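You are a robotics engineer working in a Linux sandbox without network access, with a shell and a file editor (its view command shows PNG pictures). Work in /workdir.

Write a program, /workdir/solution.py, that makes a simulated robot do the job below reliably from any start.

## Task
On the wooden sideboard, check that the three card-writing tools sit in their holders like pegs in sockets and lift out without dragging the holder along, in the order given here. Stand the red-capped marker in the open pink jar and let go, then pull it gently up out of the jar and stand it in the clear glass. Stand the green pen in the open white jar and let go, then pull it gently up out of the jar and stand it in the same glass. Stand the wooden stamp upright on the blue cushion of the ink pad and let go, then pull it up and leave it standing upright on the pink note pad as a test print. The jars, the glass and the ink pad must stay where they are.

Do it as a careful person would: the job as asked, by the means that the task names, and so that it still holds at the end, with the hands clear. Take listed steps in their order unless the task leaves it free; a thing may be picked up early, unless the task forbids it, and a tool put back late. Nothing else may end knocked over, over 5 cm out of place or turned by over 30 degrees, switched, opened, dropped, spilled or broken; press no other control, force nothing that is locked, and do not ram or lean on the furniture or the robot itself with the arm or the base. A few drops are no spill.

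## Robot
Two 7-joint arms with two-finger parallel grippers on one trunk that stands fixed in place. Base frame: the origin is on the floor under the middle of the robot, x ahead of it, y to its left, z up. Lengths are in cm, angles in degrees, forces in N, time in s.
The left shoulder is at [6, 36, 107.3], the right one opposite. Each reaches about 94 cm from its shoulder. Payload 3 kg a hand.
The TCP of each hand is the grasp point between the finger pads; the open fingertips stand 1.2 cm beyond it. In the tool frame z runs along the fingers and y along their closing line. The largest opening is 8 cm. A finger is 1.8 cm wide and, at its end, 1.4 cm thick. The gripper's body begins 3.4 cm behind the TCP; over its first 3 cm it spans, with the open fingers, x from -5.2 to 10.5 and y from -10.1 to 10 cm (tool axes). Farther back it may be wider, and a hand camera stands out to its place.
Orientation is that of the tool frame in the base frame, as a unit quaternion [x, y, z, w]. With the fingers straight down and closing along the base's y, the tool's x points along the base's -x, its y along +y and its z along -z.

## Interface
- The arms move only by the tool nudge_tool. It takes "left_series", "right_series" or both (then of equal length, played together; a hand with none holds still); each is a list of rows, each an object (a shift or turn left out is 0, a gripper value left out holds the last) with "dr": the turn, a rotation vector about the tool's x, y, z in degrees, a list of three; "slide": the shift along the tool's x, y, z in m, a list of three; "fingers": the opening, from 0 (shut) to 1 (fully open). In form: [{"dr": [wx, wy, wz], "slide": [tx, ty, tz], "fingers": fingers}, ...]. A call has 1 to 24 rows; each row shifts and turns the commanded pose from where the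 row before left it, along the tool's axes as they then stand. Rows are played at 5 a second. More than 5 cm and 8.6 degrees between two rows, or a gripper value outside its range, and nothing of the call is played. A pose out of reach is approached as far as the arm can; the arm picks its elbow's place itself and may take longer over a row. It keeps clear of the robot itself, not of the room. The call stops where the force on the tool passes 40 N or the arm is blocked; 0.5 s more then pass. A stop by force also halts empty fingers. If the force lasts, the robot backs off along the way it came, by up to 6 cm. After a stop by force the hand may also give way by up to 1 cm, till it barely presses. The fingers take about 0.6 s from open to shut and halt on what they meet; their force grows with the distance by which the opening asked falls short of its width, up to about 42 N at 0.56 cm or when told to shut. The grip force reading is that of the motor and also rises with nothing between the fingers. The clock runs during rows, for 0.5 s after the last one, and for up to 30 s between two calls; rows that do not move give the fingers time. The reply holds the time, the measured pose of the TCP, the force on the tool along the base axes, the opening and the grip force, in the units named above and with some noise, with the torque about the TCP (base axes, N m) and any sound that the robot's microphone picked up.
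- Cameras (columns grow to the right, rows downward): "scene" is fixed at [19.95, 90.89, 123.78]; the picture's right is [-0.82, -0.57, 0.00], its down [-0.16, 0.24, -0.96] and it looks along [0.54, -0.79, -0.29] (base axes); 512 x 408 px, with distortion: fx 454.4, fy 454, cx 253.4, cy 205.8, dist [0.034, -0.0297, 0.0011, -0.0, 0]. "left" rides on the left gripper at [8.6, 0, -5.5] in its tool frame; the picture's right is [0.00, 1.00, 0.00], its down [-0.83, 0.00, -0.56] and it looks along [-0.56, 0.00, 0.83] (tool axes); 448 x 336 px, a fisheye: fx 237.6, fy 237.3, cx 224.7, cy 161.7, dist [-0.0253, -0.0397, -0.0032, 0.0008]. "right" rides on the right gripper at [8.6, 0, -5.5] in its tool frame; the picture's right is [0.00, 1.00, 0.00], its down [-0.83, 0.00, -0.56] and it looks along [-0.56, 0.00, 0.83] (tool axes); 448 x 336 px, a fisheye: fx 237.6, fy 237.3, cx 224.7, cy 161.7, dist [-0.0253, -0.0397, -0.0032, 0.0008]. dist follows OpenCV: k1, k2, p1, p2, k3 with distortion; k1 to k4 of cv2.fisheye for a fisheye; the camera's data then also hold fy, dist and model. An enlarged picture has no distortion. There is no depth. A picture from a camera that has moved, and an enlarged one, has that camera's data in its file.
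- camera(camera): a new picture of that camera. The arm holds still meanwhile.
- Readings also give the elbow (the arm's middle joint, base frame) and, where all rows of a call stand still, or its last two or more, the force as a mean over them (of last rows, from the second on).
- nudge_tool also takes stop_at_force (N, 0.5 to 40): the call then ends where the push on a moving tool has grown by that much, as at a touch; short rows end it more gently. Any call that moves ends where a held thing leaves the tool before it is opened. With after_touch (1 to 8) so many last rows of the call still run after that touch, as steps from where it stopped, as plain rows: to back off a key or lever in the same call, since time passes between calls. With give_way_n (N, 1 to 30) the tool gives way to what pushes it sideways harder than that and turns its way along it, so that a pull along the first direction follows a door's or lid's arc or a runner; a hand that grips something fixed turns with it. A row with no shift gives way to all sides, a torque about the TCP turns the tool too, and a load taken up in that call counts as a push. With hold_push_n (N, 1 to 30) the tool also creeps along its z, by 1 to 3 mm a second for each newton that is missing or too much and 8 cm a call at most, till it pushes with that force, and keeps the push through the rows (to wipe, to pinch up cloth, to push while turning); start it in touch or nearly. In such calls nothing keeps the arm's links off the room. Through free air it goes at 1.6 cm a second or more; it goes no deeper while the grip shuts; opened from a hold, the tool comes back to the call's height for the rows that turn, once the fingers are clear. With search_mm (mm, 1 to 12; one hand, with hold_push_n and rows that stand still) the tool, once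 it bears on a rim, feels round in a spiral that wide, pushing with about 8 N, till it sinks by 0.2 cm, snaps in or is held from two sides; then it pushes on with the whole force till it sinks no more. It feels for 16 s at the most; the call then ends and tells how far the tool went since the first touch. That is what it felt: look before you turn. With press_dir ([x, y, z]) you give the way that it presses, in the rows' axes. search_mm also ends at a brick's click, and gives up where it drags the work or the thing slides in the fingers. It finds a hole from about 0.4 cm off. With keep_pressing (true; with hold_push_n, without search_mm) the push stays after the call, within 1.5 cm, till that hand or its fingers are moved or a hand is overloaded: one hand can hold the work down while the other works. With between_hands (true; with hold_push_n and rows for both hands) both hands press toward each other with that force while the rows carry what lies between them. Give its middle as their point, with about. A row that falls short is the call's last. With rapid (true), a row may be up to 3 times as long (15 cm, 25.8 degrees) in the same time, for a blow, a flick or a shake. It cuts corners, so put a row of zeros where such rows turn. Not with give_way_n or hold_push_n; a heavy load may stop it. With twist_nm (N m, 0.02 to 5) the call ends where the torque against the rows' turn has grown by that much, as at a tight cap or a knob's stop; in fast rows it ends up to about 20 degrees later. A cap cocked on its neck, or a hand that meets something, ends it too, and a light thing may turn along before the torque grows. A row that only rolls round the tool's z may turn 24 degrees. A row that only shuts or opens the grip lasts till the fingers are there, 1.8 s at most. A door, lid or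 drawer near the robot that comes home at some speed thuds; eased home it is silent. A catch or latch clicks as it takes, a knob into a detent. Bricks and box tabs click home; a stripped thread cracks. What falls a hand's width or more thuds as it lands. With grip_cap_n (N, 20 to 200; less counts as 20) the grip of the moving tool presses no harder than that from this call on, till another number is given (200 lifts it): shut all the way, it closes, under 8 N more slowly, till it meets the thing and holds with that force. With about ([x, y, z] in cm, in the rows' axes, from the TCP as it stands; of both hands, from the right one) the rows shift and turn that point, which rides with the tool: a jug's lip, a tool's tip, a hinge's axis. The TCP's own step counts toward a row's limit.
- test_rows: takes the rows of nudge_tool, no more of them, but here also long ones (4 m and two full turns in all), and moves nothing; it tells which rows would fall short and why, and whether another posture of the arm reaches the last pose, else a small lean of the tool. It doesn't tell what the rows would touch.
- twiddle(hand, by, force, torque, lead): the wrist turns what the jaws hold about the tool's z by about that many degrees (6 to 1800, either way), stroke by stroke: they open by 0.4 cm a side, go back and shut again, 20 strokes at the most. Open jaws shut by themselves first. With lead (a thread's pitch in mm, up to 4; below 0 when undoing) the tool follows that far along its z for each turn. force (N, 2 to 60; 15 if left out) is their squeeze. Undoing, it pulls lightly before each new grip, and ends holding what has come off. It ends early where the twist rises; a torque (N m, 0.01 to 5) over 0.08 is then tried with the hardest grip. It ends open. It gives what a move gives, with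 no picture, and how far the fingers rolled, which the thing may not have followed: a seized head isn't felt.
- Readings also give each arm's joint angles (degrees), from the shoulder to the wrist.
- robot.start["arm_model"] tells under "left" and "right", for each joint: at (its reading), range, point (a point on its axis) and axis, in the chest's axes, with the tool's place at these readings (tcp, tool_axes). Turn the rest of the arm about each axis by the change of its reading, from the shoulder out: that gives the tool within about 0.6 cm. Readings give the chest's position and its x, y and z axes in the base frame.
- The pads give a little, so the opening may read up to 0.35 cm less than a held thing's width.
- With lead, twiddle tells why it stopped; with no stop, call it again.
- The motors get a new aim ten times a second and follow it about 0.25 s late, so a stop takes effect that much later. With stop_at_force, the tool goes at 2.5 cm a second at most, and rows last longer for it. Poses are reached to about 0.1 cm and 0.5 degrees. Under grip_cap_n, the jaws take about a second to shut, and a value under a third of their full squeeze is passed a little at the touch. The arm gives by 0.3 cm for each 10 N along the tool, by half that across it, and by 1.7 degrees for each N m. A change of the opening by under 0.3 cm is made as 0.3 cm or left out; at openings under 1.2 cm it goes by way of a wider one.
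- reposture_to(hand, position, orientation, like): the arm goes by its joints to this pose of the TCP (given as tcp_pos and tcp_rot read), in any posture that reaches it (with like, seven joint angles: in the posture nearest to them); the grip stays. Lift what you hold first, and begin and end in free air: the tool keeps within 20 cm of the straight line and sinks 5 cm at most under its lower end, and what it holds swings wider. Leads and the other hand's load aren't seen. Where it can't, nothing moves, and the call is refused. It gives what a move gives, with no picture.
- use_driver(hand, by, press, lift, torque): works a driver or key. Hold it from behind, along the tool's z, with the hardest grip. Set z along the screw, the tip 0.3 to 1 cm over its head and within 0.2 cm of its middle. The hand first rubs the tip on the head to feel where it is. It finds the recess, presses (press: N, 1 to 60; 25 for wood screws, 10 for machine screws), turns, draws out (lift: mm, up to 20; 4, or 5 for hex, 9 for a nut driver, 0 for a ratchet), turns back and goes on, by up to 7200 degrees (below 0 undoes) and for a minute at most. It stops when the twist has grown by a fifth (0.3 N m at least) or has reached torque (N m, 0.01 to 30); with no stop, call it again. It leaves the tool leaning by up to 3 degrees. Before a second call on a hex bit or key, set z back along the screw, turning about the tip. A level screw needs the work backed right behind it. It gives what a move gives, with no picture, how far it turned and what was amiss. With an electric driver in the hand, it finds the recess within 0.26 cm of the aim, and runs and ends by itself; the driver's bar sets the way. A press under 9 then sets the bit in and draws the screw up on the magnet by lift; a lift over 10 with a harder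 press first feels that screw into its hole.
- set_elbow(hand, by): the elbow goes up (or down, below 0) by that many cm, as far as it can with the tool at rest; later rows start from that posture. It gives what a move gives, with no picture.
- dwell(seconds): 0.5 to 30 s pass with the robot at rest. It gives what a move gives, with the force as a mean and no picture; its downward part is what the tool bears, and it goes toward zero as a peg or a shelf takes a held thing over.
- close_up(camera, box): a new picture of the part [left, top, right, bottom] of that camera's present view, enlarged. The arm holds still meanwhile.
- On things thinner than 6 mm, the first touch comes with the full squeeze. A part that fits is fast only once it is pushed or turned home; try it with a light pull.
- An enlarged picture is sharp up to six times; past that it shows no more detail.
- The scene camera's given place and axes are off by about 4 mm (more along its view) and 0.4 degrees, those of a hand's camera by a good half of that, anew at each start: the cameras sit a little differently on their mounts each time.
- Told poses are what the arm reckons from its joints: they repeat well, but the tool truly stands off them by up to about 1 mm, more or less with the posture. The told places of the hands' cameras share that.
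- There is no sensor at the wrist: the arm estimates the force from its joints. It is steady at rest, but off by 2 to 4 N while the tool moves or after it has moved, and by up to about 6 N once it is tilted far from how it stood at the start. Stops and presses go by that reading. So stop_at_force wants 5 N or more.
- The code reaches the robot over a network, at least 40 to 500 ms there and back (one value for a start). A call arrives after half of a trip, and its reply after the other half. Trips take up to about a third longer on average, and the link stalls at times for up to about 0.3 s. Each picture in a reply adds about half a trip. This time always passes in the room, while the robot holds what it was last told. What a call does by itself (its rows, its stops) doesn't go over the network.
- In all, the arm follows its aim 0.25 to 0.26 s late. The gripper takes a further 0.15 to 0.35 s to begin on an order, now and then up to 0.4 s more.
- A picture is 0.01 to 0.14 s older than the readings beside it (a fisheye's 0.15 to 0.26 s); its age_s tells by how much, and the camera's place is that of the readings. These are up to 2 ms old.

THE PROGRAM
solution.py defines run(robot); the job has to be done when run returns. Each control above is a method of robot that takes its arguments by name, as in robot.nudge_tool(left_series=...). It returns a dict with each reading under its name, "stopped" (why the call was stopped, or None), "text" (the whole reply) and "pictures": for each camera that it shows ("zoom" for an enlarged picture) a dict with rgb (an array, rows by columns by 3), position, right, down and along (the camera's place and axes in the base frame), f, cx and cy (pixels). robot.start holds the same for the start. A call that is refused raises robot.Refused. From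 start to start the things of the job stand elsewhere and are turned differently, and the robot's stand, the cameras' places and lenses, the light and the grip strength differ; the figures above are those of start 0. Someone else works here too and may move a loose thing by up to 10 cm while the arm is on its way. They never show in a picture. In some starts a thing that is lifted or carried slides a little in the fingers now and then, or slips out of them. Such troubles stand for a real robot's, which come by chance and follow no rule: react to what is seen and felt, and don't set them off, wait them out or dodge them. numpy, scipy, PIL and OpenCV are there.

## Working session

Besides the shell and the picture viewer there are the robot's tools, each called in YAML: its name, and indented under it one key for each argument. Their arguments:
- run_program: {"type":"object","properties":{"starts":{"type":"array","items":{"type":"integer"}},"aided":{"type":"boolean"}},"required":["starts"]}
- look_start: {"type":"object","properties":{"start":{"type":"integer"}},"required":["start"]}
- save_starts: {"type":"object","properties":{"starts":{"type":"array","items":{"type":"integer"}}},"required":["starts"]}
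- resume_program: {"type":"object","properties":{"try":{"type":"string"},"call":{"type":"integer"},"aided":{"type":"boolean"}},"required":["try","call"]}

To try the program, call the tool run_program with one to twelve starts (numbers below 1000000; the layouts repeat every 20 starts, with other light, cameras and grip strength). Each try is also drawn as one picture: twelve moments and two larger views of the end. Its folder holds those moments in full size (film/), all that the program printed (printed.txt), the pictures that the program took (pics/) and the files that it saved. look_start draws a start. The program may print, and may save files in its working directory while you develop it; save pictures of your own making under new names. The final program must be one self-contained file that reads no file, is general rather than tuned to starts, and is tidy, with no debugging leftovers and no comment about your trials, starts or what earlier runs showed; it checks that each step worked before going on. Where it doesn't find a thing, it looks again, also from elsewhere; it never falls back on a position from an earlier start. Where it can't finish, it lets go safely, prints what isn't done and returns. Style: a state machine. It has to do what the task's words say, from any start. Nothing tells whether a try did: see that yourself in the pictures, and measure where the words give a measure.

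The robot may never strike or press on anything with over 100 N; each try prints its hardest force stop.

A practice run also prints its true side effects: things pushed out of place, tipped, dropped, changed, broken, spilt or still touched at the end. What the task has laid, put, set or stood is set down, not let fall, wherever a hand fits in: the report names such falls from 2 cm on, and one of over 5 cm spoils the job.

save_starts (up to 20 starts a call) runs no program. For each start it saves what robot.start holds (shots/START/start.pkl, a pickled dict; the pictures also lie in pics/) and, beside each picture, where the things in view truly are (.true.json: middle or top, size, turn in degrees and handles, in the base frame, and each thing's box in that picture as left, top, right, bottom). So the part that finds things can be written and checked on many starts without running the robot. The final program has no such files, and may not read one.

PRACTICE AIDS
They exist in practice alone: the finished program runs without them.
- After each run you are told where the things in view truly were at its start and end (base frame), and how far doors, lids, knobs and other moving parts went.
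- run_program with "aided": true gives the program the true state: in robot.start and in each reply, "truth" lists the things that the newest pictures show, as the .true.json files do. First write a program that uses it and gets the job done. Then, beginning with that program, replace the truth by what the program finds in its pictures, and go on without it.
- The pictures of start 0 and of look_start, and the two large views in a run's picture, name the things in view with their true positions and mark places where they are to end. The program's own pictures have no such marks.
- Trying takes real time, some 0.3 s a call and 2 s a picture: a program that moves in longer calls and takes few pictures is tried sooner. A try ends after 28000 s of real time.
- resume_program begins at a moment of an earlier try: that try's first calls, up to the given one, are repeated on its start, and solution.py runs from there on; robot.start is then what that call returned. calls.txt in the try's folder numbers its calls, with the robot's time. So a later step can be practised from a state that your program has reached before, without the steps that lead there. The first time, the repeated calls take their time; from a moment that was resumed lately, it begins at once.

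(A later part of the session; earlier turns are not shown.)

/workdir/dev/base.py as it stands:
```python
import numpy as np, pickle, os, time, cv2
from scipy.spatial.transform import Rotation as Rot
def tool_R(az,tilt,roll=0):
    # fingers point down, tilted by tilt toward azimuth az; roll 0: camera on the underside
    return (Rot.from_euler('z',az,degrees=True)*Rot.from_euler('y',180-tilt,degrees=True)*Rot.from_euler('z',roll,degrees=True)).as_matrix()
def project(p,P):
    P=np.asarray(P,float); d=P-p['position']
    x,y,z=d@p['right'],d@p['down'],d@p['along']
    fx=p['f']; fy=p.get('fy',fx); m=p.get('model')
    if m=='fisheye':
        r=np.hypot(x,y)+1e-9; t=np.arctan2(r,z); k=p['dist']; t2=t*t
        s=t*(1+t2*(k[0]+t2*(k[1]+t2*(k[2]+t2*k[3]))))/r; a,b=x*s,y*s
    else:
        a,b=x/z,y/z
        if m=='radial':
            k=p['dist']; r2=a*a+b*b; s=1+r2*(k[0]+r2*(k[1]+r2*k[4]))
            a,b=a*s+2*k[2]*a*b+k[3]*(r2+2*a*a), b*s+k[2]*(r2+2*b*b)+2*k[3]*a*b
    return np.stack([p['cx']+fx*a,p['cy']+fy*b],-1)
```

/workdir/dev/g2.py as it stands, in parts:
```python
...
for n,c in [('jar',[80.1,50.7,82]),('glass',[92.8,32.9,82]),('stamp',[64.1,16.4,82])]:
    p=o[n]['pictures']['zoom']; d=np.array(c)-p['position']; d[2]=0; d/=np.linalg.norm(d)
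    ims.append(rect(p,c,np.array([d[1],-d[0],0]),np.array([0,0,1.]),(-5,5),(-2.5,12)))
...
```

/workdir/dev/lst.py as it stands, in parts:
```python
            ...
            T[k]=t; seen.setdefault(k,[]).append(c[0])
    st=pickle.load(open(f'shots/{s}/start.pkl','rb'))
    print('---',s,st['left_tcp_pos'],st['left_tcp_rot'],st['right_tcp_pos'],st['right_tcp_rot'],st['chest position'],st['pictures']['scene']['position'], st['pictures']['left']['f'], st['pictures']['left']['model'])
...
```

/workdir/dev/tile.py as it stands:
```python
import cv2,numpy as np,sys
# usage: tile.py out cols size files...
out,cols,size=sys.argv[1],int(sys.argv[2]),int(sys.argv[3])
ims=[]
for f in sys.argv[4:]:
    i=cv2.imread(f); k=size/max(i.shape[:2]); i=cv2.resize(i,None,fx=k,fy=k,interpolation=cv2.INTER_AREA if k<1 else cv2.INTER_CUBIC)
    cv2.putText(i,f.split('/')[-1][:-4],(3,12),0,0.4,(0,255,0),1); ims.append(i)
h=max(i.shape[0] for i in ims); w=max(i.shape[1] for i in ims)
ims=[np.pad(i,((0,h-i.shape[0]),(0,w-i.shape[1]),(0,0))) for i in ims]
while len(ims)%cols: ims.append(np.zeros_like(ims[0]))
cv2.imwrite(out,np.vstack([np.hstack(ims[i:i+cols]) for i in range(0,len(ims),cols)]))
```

View /workdir/dev/t.png

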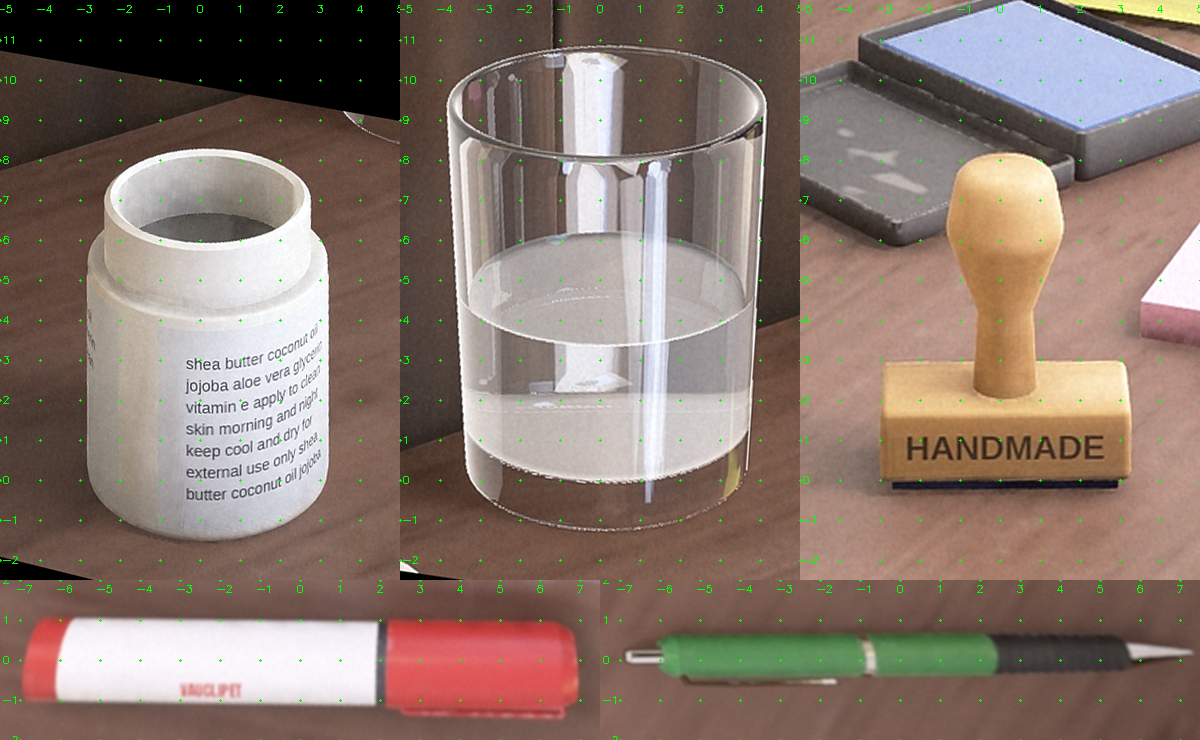

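```bash
cd /workdir && cat > dev/g3.py <<'E'
import sys; sys.path.insert(0,'dev')
from base import *
rows=[]
for s in (0,2,10):
    st=pickle.load(open(f'shots/{s}/start.pkl','rb')); ims=[]
    for c in ('scene','right','left'):
        p=st['pictures'][c]; k=0.3
        X,Y=np.meshgrid(np.arange(0,120,k),np.arange(-40,110,k),indexing='ij')
        P=np.stack([X,Y,X*0+82],-1); m=project(p,P).astype('f4')
        im=cv2.remap(p['rgb'][...,::-1].copy(),m[...,0],m[...,1],cv2.INTER_LINEAR)
        im=(255*(im/255.)**0.7).astype('u1')
        for a in range(0,120,10):
            cv2.putText(im,str(a),(2,int(a/k)+3),0,.35,(0,255,0))
            for b in range(-40,110,10): cv2.circle(im,(int((b+40)/k),int(a/k)),1,(0,255,0),-1)
        for b in range(-40,110,10): cv2.putText(im,str(b),(int((b+40)/k)-6,10),0,.35,(0,255,0))
        ims.append(im)
    rows.append(np.hstack(ims))
cv2.imwrite('dev/t.png',np.vstack(rows))
E
python3 dev/g3.py
```

```text
(no output)
```

View /workdir/dev/t.png

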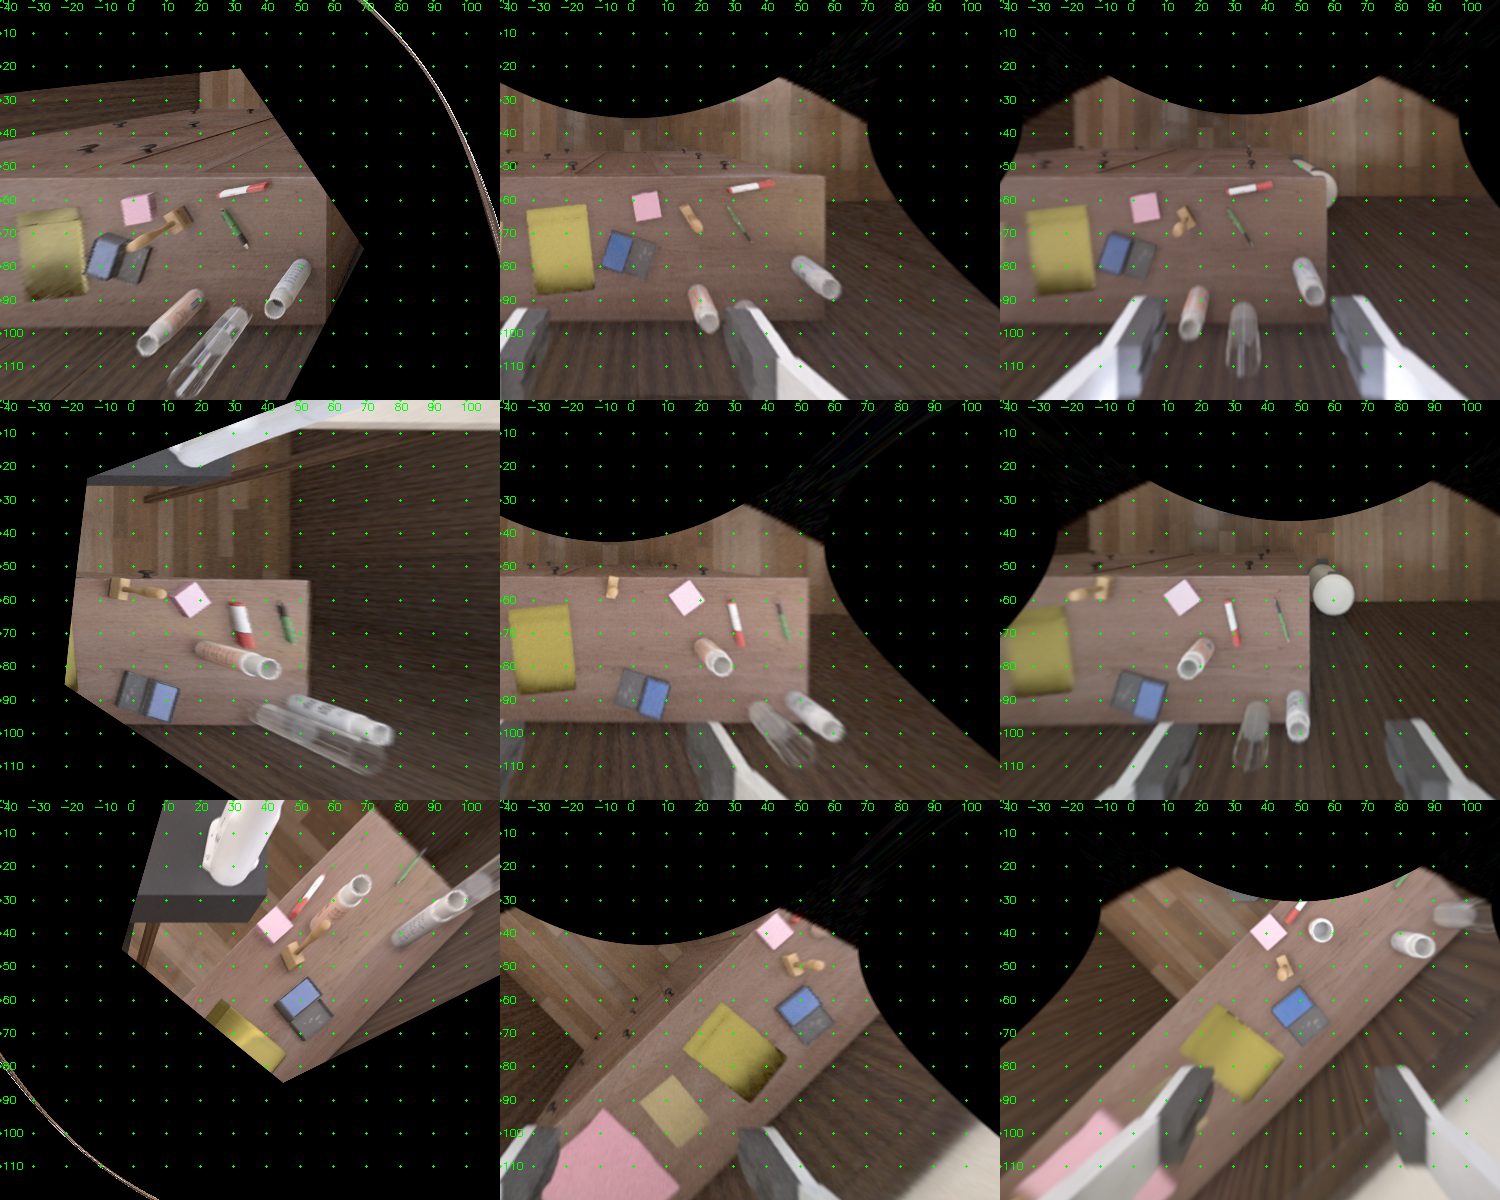

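save_starts:
  starts: [20,21,22,23,24,25,26,27,28,29,30,31,32,33,34,35,36,37,38,39]

```text
shots/20: start.pkl, pics/000_scene.true.json, pics/000_right.true.json, pics/000_left.true.json
shots/21: start.pkl, pics/000_scene.true.json, pics/000_right.true.json, pics/000_left.true.json
shots/22: start.pkl, pics/000_scene.true.json, pics/000_right.true.json, pics/000_left.true.json
shots/23: start.pkl, pics/000_scene.true.json, pics/000_right.true.json, pics/000_left.true.json
shots/24: start.pkl, pics/000_scene.true.json, pics/000_right.true.json, pics/000_left.true.json
shots/25: start.pkl, pics/000_scene.true.json, pics/000_right.true.json, pics/000_left.true.json
shots/26: start.pkl, pics/000_scene.true.json, pics/000_right.true.json, pics/000_left.true.json
shots/27: start.pkl, pics/000_scene.true.json, pics/000_right.true.json, pics/000_left.true.json
shots/28: start.pkl, pics/000_scene.true.json, pics/000_right.true.json, pics/000_left.true.json
shots/29: start.pkl, pics/000_scene.true.json, pics/000_right.true.json, pics/000_left.true.json
shots/30: start.pkl, pics/000_scene.true.json, pics/000_right.true.json, pics/000_left.true.json
shots/31: start.pkl, pics/000_scene.true.json, pics/000_right.true.json, pics/000_left.true.json
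shots/32: start.pkl, pics/000_scene.true.json, pics/000_right.true.json, pics/000_left.true.json
shots/33: start.pkl, pics/000_scene.true.json, pics/000_right.true.json, pics/000_left.true.json
shots/34: start.pkl, pics/000_scene.true.json, pics/000_right.true.json, pics/000_left.true.json
shots/35: start.pkl, pics/000_scene.true.json, pics/000_right.true.json, pics/000_left.true.json
shots/36: start.pkl, pics/000_scene.true.json, pics/000_right.true.json, pics/000_left.true.json
shots/37: start.pkl, pics/000_scene.true.json, pics/000_right.true.json, pics/000_left.true.json
shots/38: start.pkl, pics/000_scene.true.json, pics/000_right.true.json, pics/000_left.true.json
shots/39: start.pkl, pics/000_scene.true.json, pics/000_right.true.json, pics/000_left.true.json
```

save_starts:
  starts: [40,41,42,43,44,45,46,47,48,49,50,51,52,53,54,55,56,57,58,59]

```text
shots/40: start.pkl, pics/000_scene.true.json, pics/000_right.true.json, pics/000_left.true.json
shots/41: start.pkl, pics/000_scene.true.json, pics/000_right.true.json, pics/000_left.true.json
shots/42: start.pkl, pics/000_scene.true.json, pics/000_right.true.json, pics/000_left.true.json
shots/43: start.pkl, pics/000_scene.true.json, pics/000_right.true.json, pics/000_left.true.json
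shots/44: start.pkl, pics/000_scene.true.json, pics/000_right.true.json, pics/000_left.true.json
shots/45: start.pkl, pics/000_scene.true.json, pics/000_right.true.json, pics/000_left.true.json
shots/46: start.pkl, pics/000_scene.true.json, pics/000_right.true.json, pics/000_left.true.json
shots/47: start.pkl, pics/000_scene.true.json, pics/000_right.true.json, pics/000_left.true.json
shots/48: start.pkl, pics/000_scene.true.json, pics/000_right.true.json, pics/000_left.true.json
shots/49: start.pkl, pics/000_scene.true.json, pics/000_right.true.json, pics/000_left.true.json
shots/50: start.pkl, pics/000_scene.true.json, pics/000_right.true.json, pics/000_left.true.json
shots/51: start.pkl, pics/000_scene.true.json, pics/000_right.true.json, pics/000_left.true.json
shots/52: start.pkl, pics/000_scene.true.json, pics/000_right.true.json, pics/000_left.true.json
shots/53: start.pkl, pics/000_scene.true.json, pics/000_right.true.json, pics/000_left.true.json
shots/54: start.pkl, pics/000_scene.true.json, pics/000_right.true.json, pics/000_left.true.json
shots/55: start.pkl, pics/000_scene.true.json, pics/000_right.true.json, pics/000_left.true.json
shots/56: start.pkl, pics/000_scene.true.json, pics/000_right.true.json, pics/000_left.true.json
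shots/57: start.pkl, pics/000_scene.true.json, pics/000_right.true.json, pics/000_left.true.json
shots/58: start.pkl, pics/000_scene.true.json, pics/000_right.true.json, pics/000_left.true.json
shots/59: start.pkl, pics/000_scene.true.json, pics/000_right.true.json, pics/000_left.true.json
```

```bash
cd /workdir && cat > dev/truth.py <<'E'
import json,pickle,numpy as np
NAMES={'marker pen':'marker','pen':'pen','empty salts jar':'pink jar','empty lotion jar':'white jar','water glass':'glass','rubber stamp':'stamp','sticky notes':'note pad','ink pad':'ink pad'}
def load(s):
    st=pickle.load(open(f'/workdir/shots/{s}/start.pkl','rb')); T={}
    for c in ('scene','left','right'):
        for t in json.load(open(f'/workdir/shots/{s}/pics/000_{c}.true.json'))['things']:
            if t['name'] in NAMES:
                n=NAMES[t['name']]
                if n=='ink pad' and 'top' not in t: n='pad whole'
                T[n]=t
    return st,T
E
python3 - <<'E'
import sys; sys.path.insert(0,'/workdir/dev')
from truth import *
for s in (0,20,40,10,30,50,13,33):
    st,T=load(s); print(s,T['marker']['centre'],T['glass']['centre'],T['stamp']['centre'],st['left_tcp_pos'],st['right_tcp_pos'],st['pictures']['scene']['position'],st['pictures']['scene']['f'],st['pictures']['left']['cx'])
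E
python3 dev/tile.py dev/t.png 8 200 $(for s in $(seq 20 59); do cp shots/$s/pics/000_left.png /tmp/$s.png; echo /tmp/$s.png; done)
```

```text
0 [56.0, 34.7, 82.9] [92.8, 32.9, 86.6] [64.1, 16.4, 85.8] [47.06, 33.32, 118.63] [48.52, 0.16, 122.19] [ 19.95  90.89 123.78] 454.4 224.7
20 [56.0, 34.7, 82.9] [92.8, 32.9, 86.6] [64.1, 16.4, 85.8] [53.02, 41.67, 115.44] [60.32, -10.87, 119.82] [  5.97  80.72 119.54] 435.2 224.7
40 [56.0, 34.7, 82.9] [92.8, 32.9, 86.6] [64.1, 16.4, 85.8] [46.85, 40.59, 117.28] [56.25, -8.23, 112.57] [ 14.65  82.97 133.4 ] 446.4 224.7
10 [31.5, 50.5, 82.9] [34.6, 92.1, 86.6] [49.3, 46.0, 85.8] [42.75, 49.9, 114.24] [56.07, 4.04, 118.07] [107.29 -15.03 128.17] 547.3 224.7
30 [31.5, 50.5, 82.9] [34.6, 92.1, 86.6] [49.3, 46.0, 85.8] [42.83, 44.92, 121.95] [48.49, 1.66, 112.49] [-26.9  118.63 119.99] 485.3 224.7
50 [31.5, 50.5, 82.9] [34.6, 92.1, 86.6] [49.3, 46.0, 85.8] [36.62, 42.53, 117.46] [33.4, 3.82, 117.22] [-36.95 108.54 139.44] 476.6 224.7
13 [59.7, -27.2, 82.9] [97.4, -41.5, 86.6] [51.8, -69.0, 85.8] [48.01, -6.83, 122.24] [35.33, -44.27, 119.02] [ 81.73  46.94 116.86] 445.1 224.7
33 [59.7, -27.1, 82.9] [97.4, -41.5, 86.6] [51.8, -69.0, 85.8] [33.41, -3.56, 117.11] [36.78, -41.01, 117.39] [126.99  21.75 123.51] 405.7 224.7
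```

View /workdir/dev/t.png

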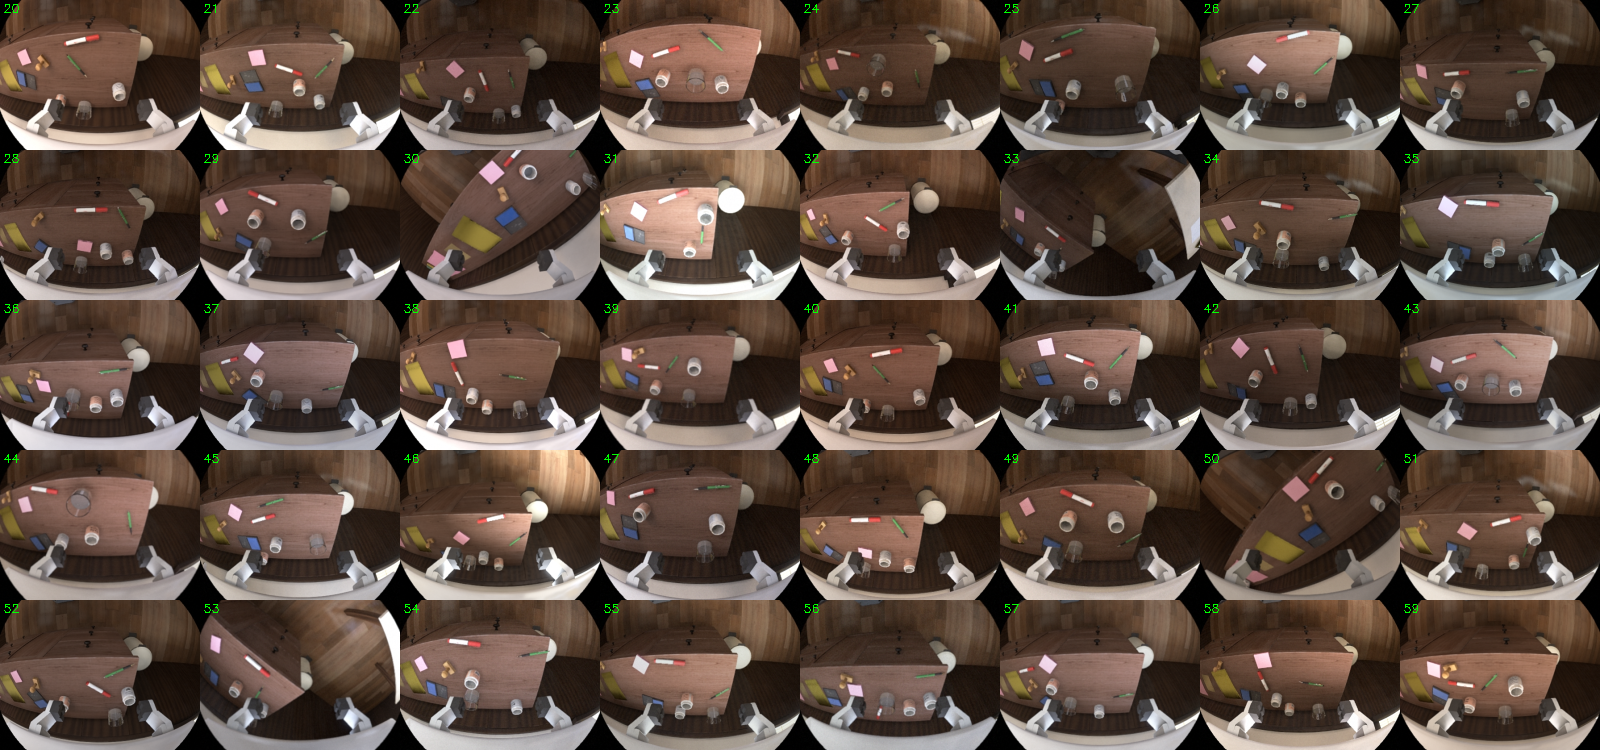

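```bash
cd /workdir && cat > dev/c1.py <<'E'
import sys; sys.path.insert(0,'dev')
from base import *
from truth import *
def samp(p,P):
    m=project(p,np.atleast_2d(P)); h,w=p['rgb'].shape[:2]
    ok=(m[:,0]>3)&(m[:,0]<w-4)&(m[:,1]>3)&(m[:,1]<(h-4 if p['model']=='radial' else 215))
    if p['model']=='fisheye': ok&=np.hypot(m[:,0]-p['cx'],m[:,1]-p['cy'])<190
    if ok.mean()<0.7: return None
    m=m[ok].astype('f4'); return cv2.remap(p['rgb'].astype('f4'),m[None,:,0],m[None,:,1],cv2.INTER_LINEAR)[0]
D={}
for s in range(60):
    st,T=load(s)
    for c,p in st['pictures'].items():
        def loc(n,pts):
            t=T[n]; y=np.radians(t['yaw']); o=np.array(t.get('centre',t.get('top')),float); o[2]=82
            return o+np.array(pts,float)@Rot.from_euler('z',y).as_matrix().T
        def add(k,n,pts,r,world=False):
            a=np.linspace(0,6.28,24); ring=loc(n,np.stack([r*np.cos(a),r*np.sin(a),0*a],1))
            B=samp(p,ring); I=samp(p,pts if world else loc(n,pts))
            if B is None or I is None: return
            B=np.median(B,0); I=np.median(I,0)
            if np.log(B[0]/B[1])<0.1: return
            D.setdefault(k,[]).append(np.r_[np.log((I+4)/(B+4)),I,B,c=='scene',s])
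        add('red','marker',[[x,0,1.3] for x in (3.5,4.5,5.5)],4)
        add('white','marker',[[x,0,1.3] for x in (-4,-2,0)],4)
        if c!='scene': add('green','pen',[[x,0,.6] for x in (-4.5,-3,1)],3)
        add('blue','ink pad',[[x,0,1.4] for x in (-2,0,2)],11)
        add('lid','ink pad',[[x,7.5,.3] for x in (-3,-2,2,3)],11)
        add('pink','note pad',[[x,0,1.0] for x in (-2,0,2)],7)
        add('wood','stamp',[[0,0,6.3],[2,0,1.7],[-2,0,1.7]],6)
        for n,k,zs,r in (('pink jar','label',(1.5,3),3),('white jar','wlabel',(1.5,3),3),('pink jar','neck',(6,),2.6),('glass','water',(1.8,3),3.5)):
            o=loc(n,[0,0,0]); d=p['position']-o; a=np.arctan2(d[1],d[0])
            add(k,n,[o+[r*np.cos(a+b),r*np.sin(a+b),z] for z in zs for b in (-.7,-.35,0,.35,.7)],6,True)
img=np.full((500,1500,3),255,'u1')
cols=dict(red=(0,0,255),white=(0,0,0),green=(0,160,0),blue=(255,0,0),lid=(100,100,100),pink=(255,0,255),wood=(0,180,230),label=(80,120,255),wlabel=(200,200,0),neck=(120,0,0),water=(160,220,160))
for k,v in D.items():
    v=np.array(v); f=np.stack([v[:,:3].mean(1),v[:,0]-v[:,1],v[:,1]-v[:,2]],1)
    print(k.ljust(7),len(v),'L,a,b pct 5/50/95',*[np.percentile(f[:,i],[5,50,95]).round(2) for i in range(3)],'sat',(v[:,3:6].max(1)>245).mean().round(2))
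    for L,a,b in f:
        cv2.circle(img,(int(250+a*220),int(250-b*300)),2,cols[k],-1)
        cv2.circle(img,(int(750+a*220),int(330-L*220)),2,cols[k],-1)
        cv2.circle(img,(int(1250+b*300),int(330-L*220)),2,cols[k],-1)
for x,y in((250,250),(750,330),(1250,330)): cv2.drawMarker(img,(x,y),(0,0,0),0,40)
v=np.vstack(list(D.values())); B=v[:,6:9]; print('table',np.percentile(B[:,1],[0,5,50,95,100]),np.percentile(np.log(B[:,0]/B[:,1]),[1,5,50,95,99]),np.percentile(np.log(B[:,1]/B[:,2]),[1,5,50,95,99]))
cv2.imwrite('dev/t.png',img)
E
python3 dev/c1.py
```

```text
red     155 L,a,b pct 5/50/95 [-0.08  0.12  0.29] [0.22 0.59 0.69] [-0.13 -0.08 -0.02] sat 0.05
white   160 L,a,b pct 5/50/95 [0.38 0.87 1.09] [-0.36 -0.27 -0.16] [-0.19 -0.13 -0.07] sat 0.29
blue    122 L,a,b pct 5/50/95 [0.11 0.31 0.56] [-0.66 -0.46 -0.3 ] [-0.67 -0.54 -0.36] sat 0.01
lid     118 L,a,b pct 5/50/95 [-0.24 -0.01  0.21] [-0.25 -0.21 -0.13] [-0.23 -0.13 -0.06] sat 0.0
pink    165 L,a,b pct 5/50/95 [0.61 0.82 0.95] [-0.25 -0.04  0.06] [-0.3  -0.24 -0.13] sat 0.28
wood    150 L,a,b pct 5/50/95 [-0.03  0.4   0.57] [-0.07 -0.01  0.06] [0.1  0.2  0.28] sat 0.01
label   138 L,a,b pct 5/50/95 [-0.12  0.3   0.65] [-0.08  0.01  0.08] [-0.09 -0.    0.06] sat 0.0
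wlabel  123 L,a,b pct 5/50/95 [0.06 0.41 0.82] [-0.26 -0.21 -0.12] [-0.2  -0.14 -0.07] sat 0.0
neck    135 L,a,b pct 5/50/95 [0.36 0.65 0.99] [-0.26 -0.22 -0.15] [-0.17 -0.11 -0.05] sat 0.01
water   105 L,a,b pct 5/50/95 [0.05 0.34 0.63] [-0.22 -0.16 -0.04] [-0.15 -0.08 -0.03] sat 0.0
green   70 L,a,b pct 5/50/95 [-0.15  0.11  0.51] [-0.71 -0.52 -0.2 ] [-0.02  0.24  0.3 ] sat 0.0
table [ 38.16796875  50.50390625  76.61767578 115.6171875  188.12841797] [0.1508476  0.2064995  0.29611367 0.39090559 0.42652479] [0.05033836 0.07832113 0.16578893 0.28994688 0.33648934]
```

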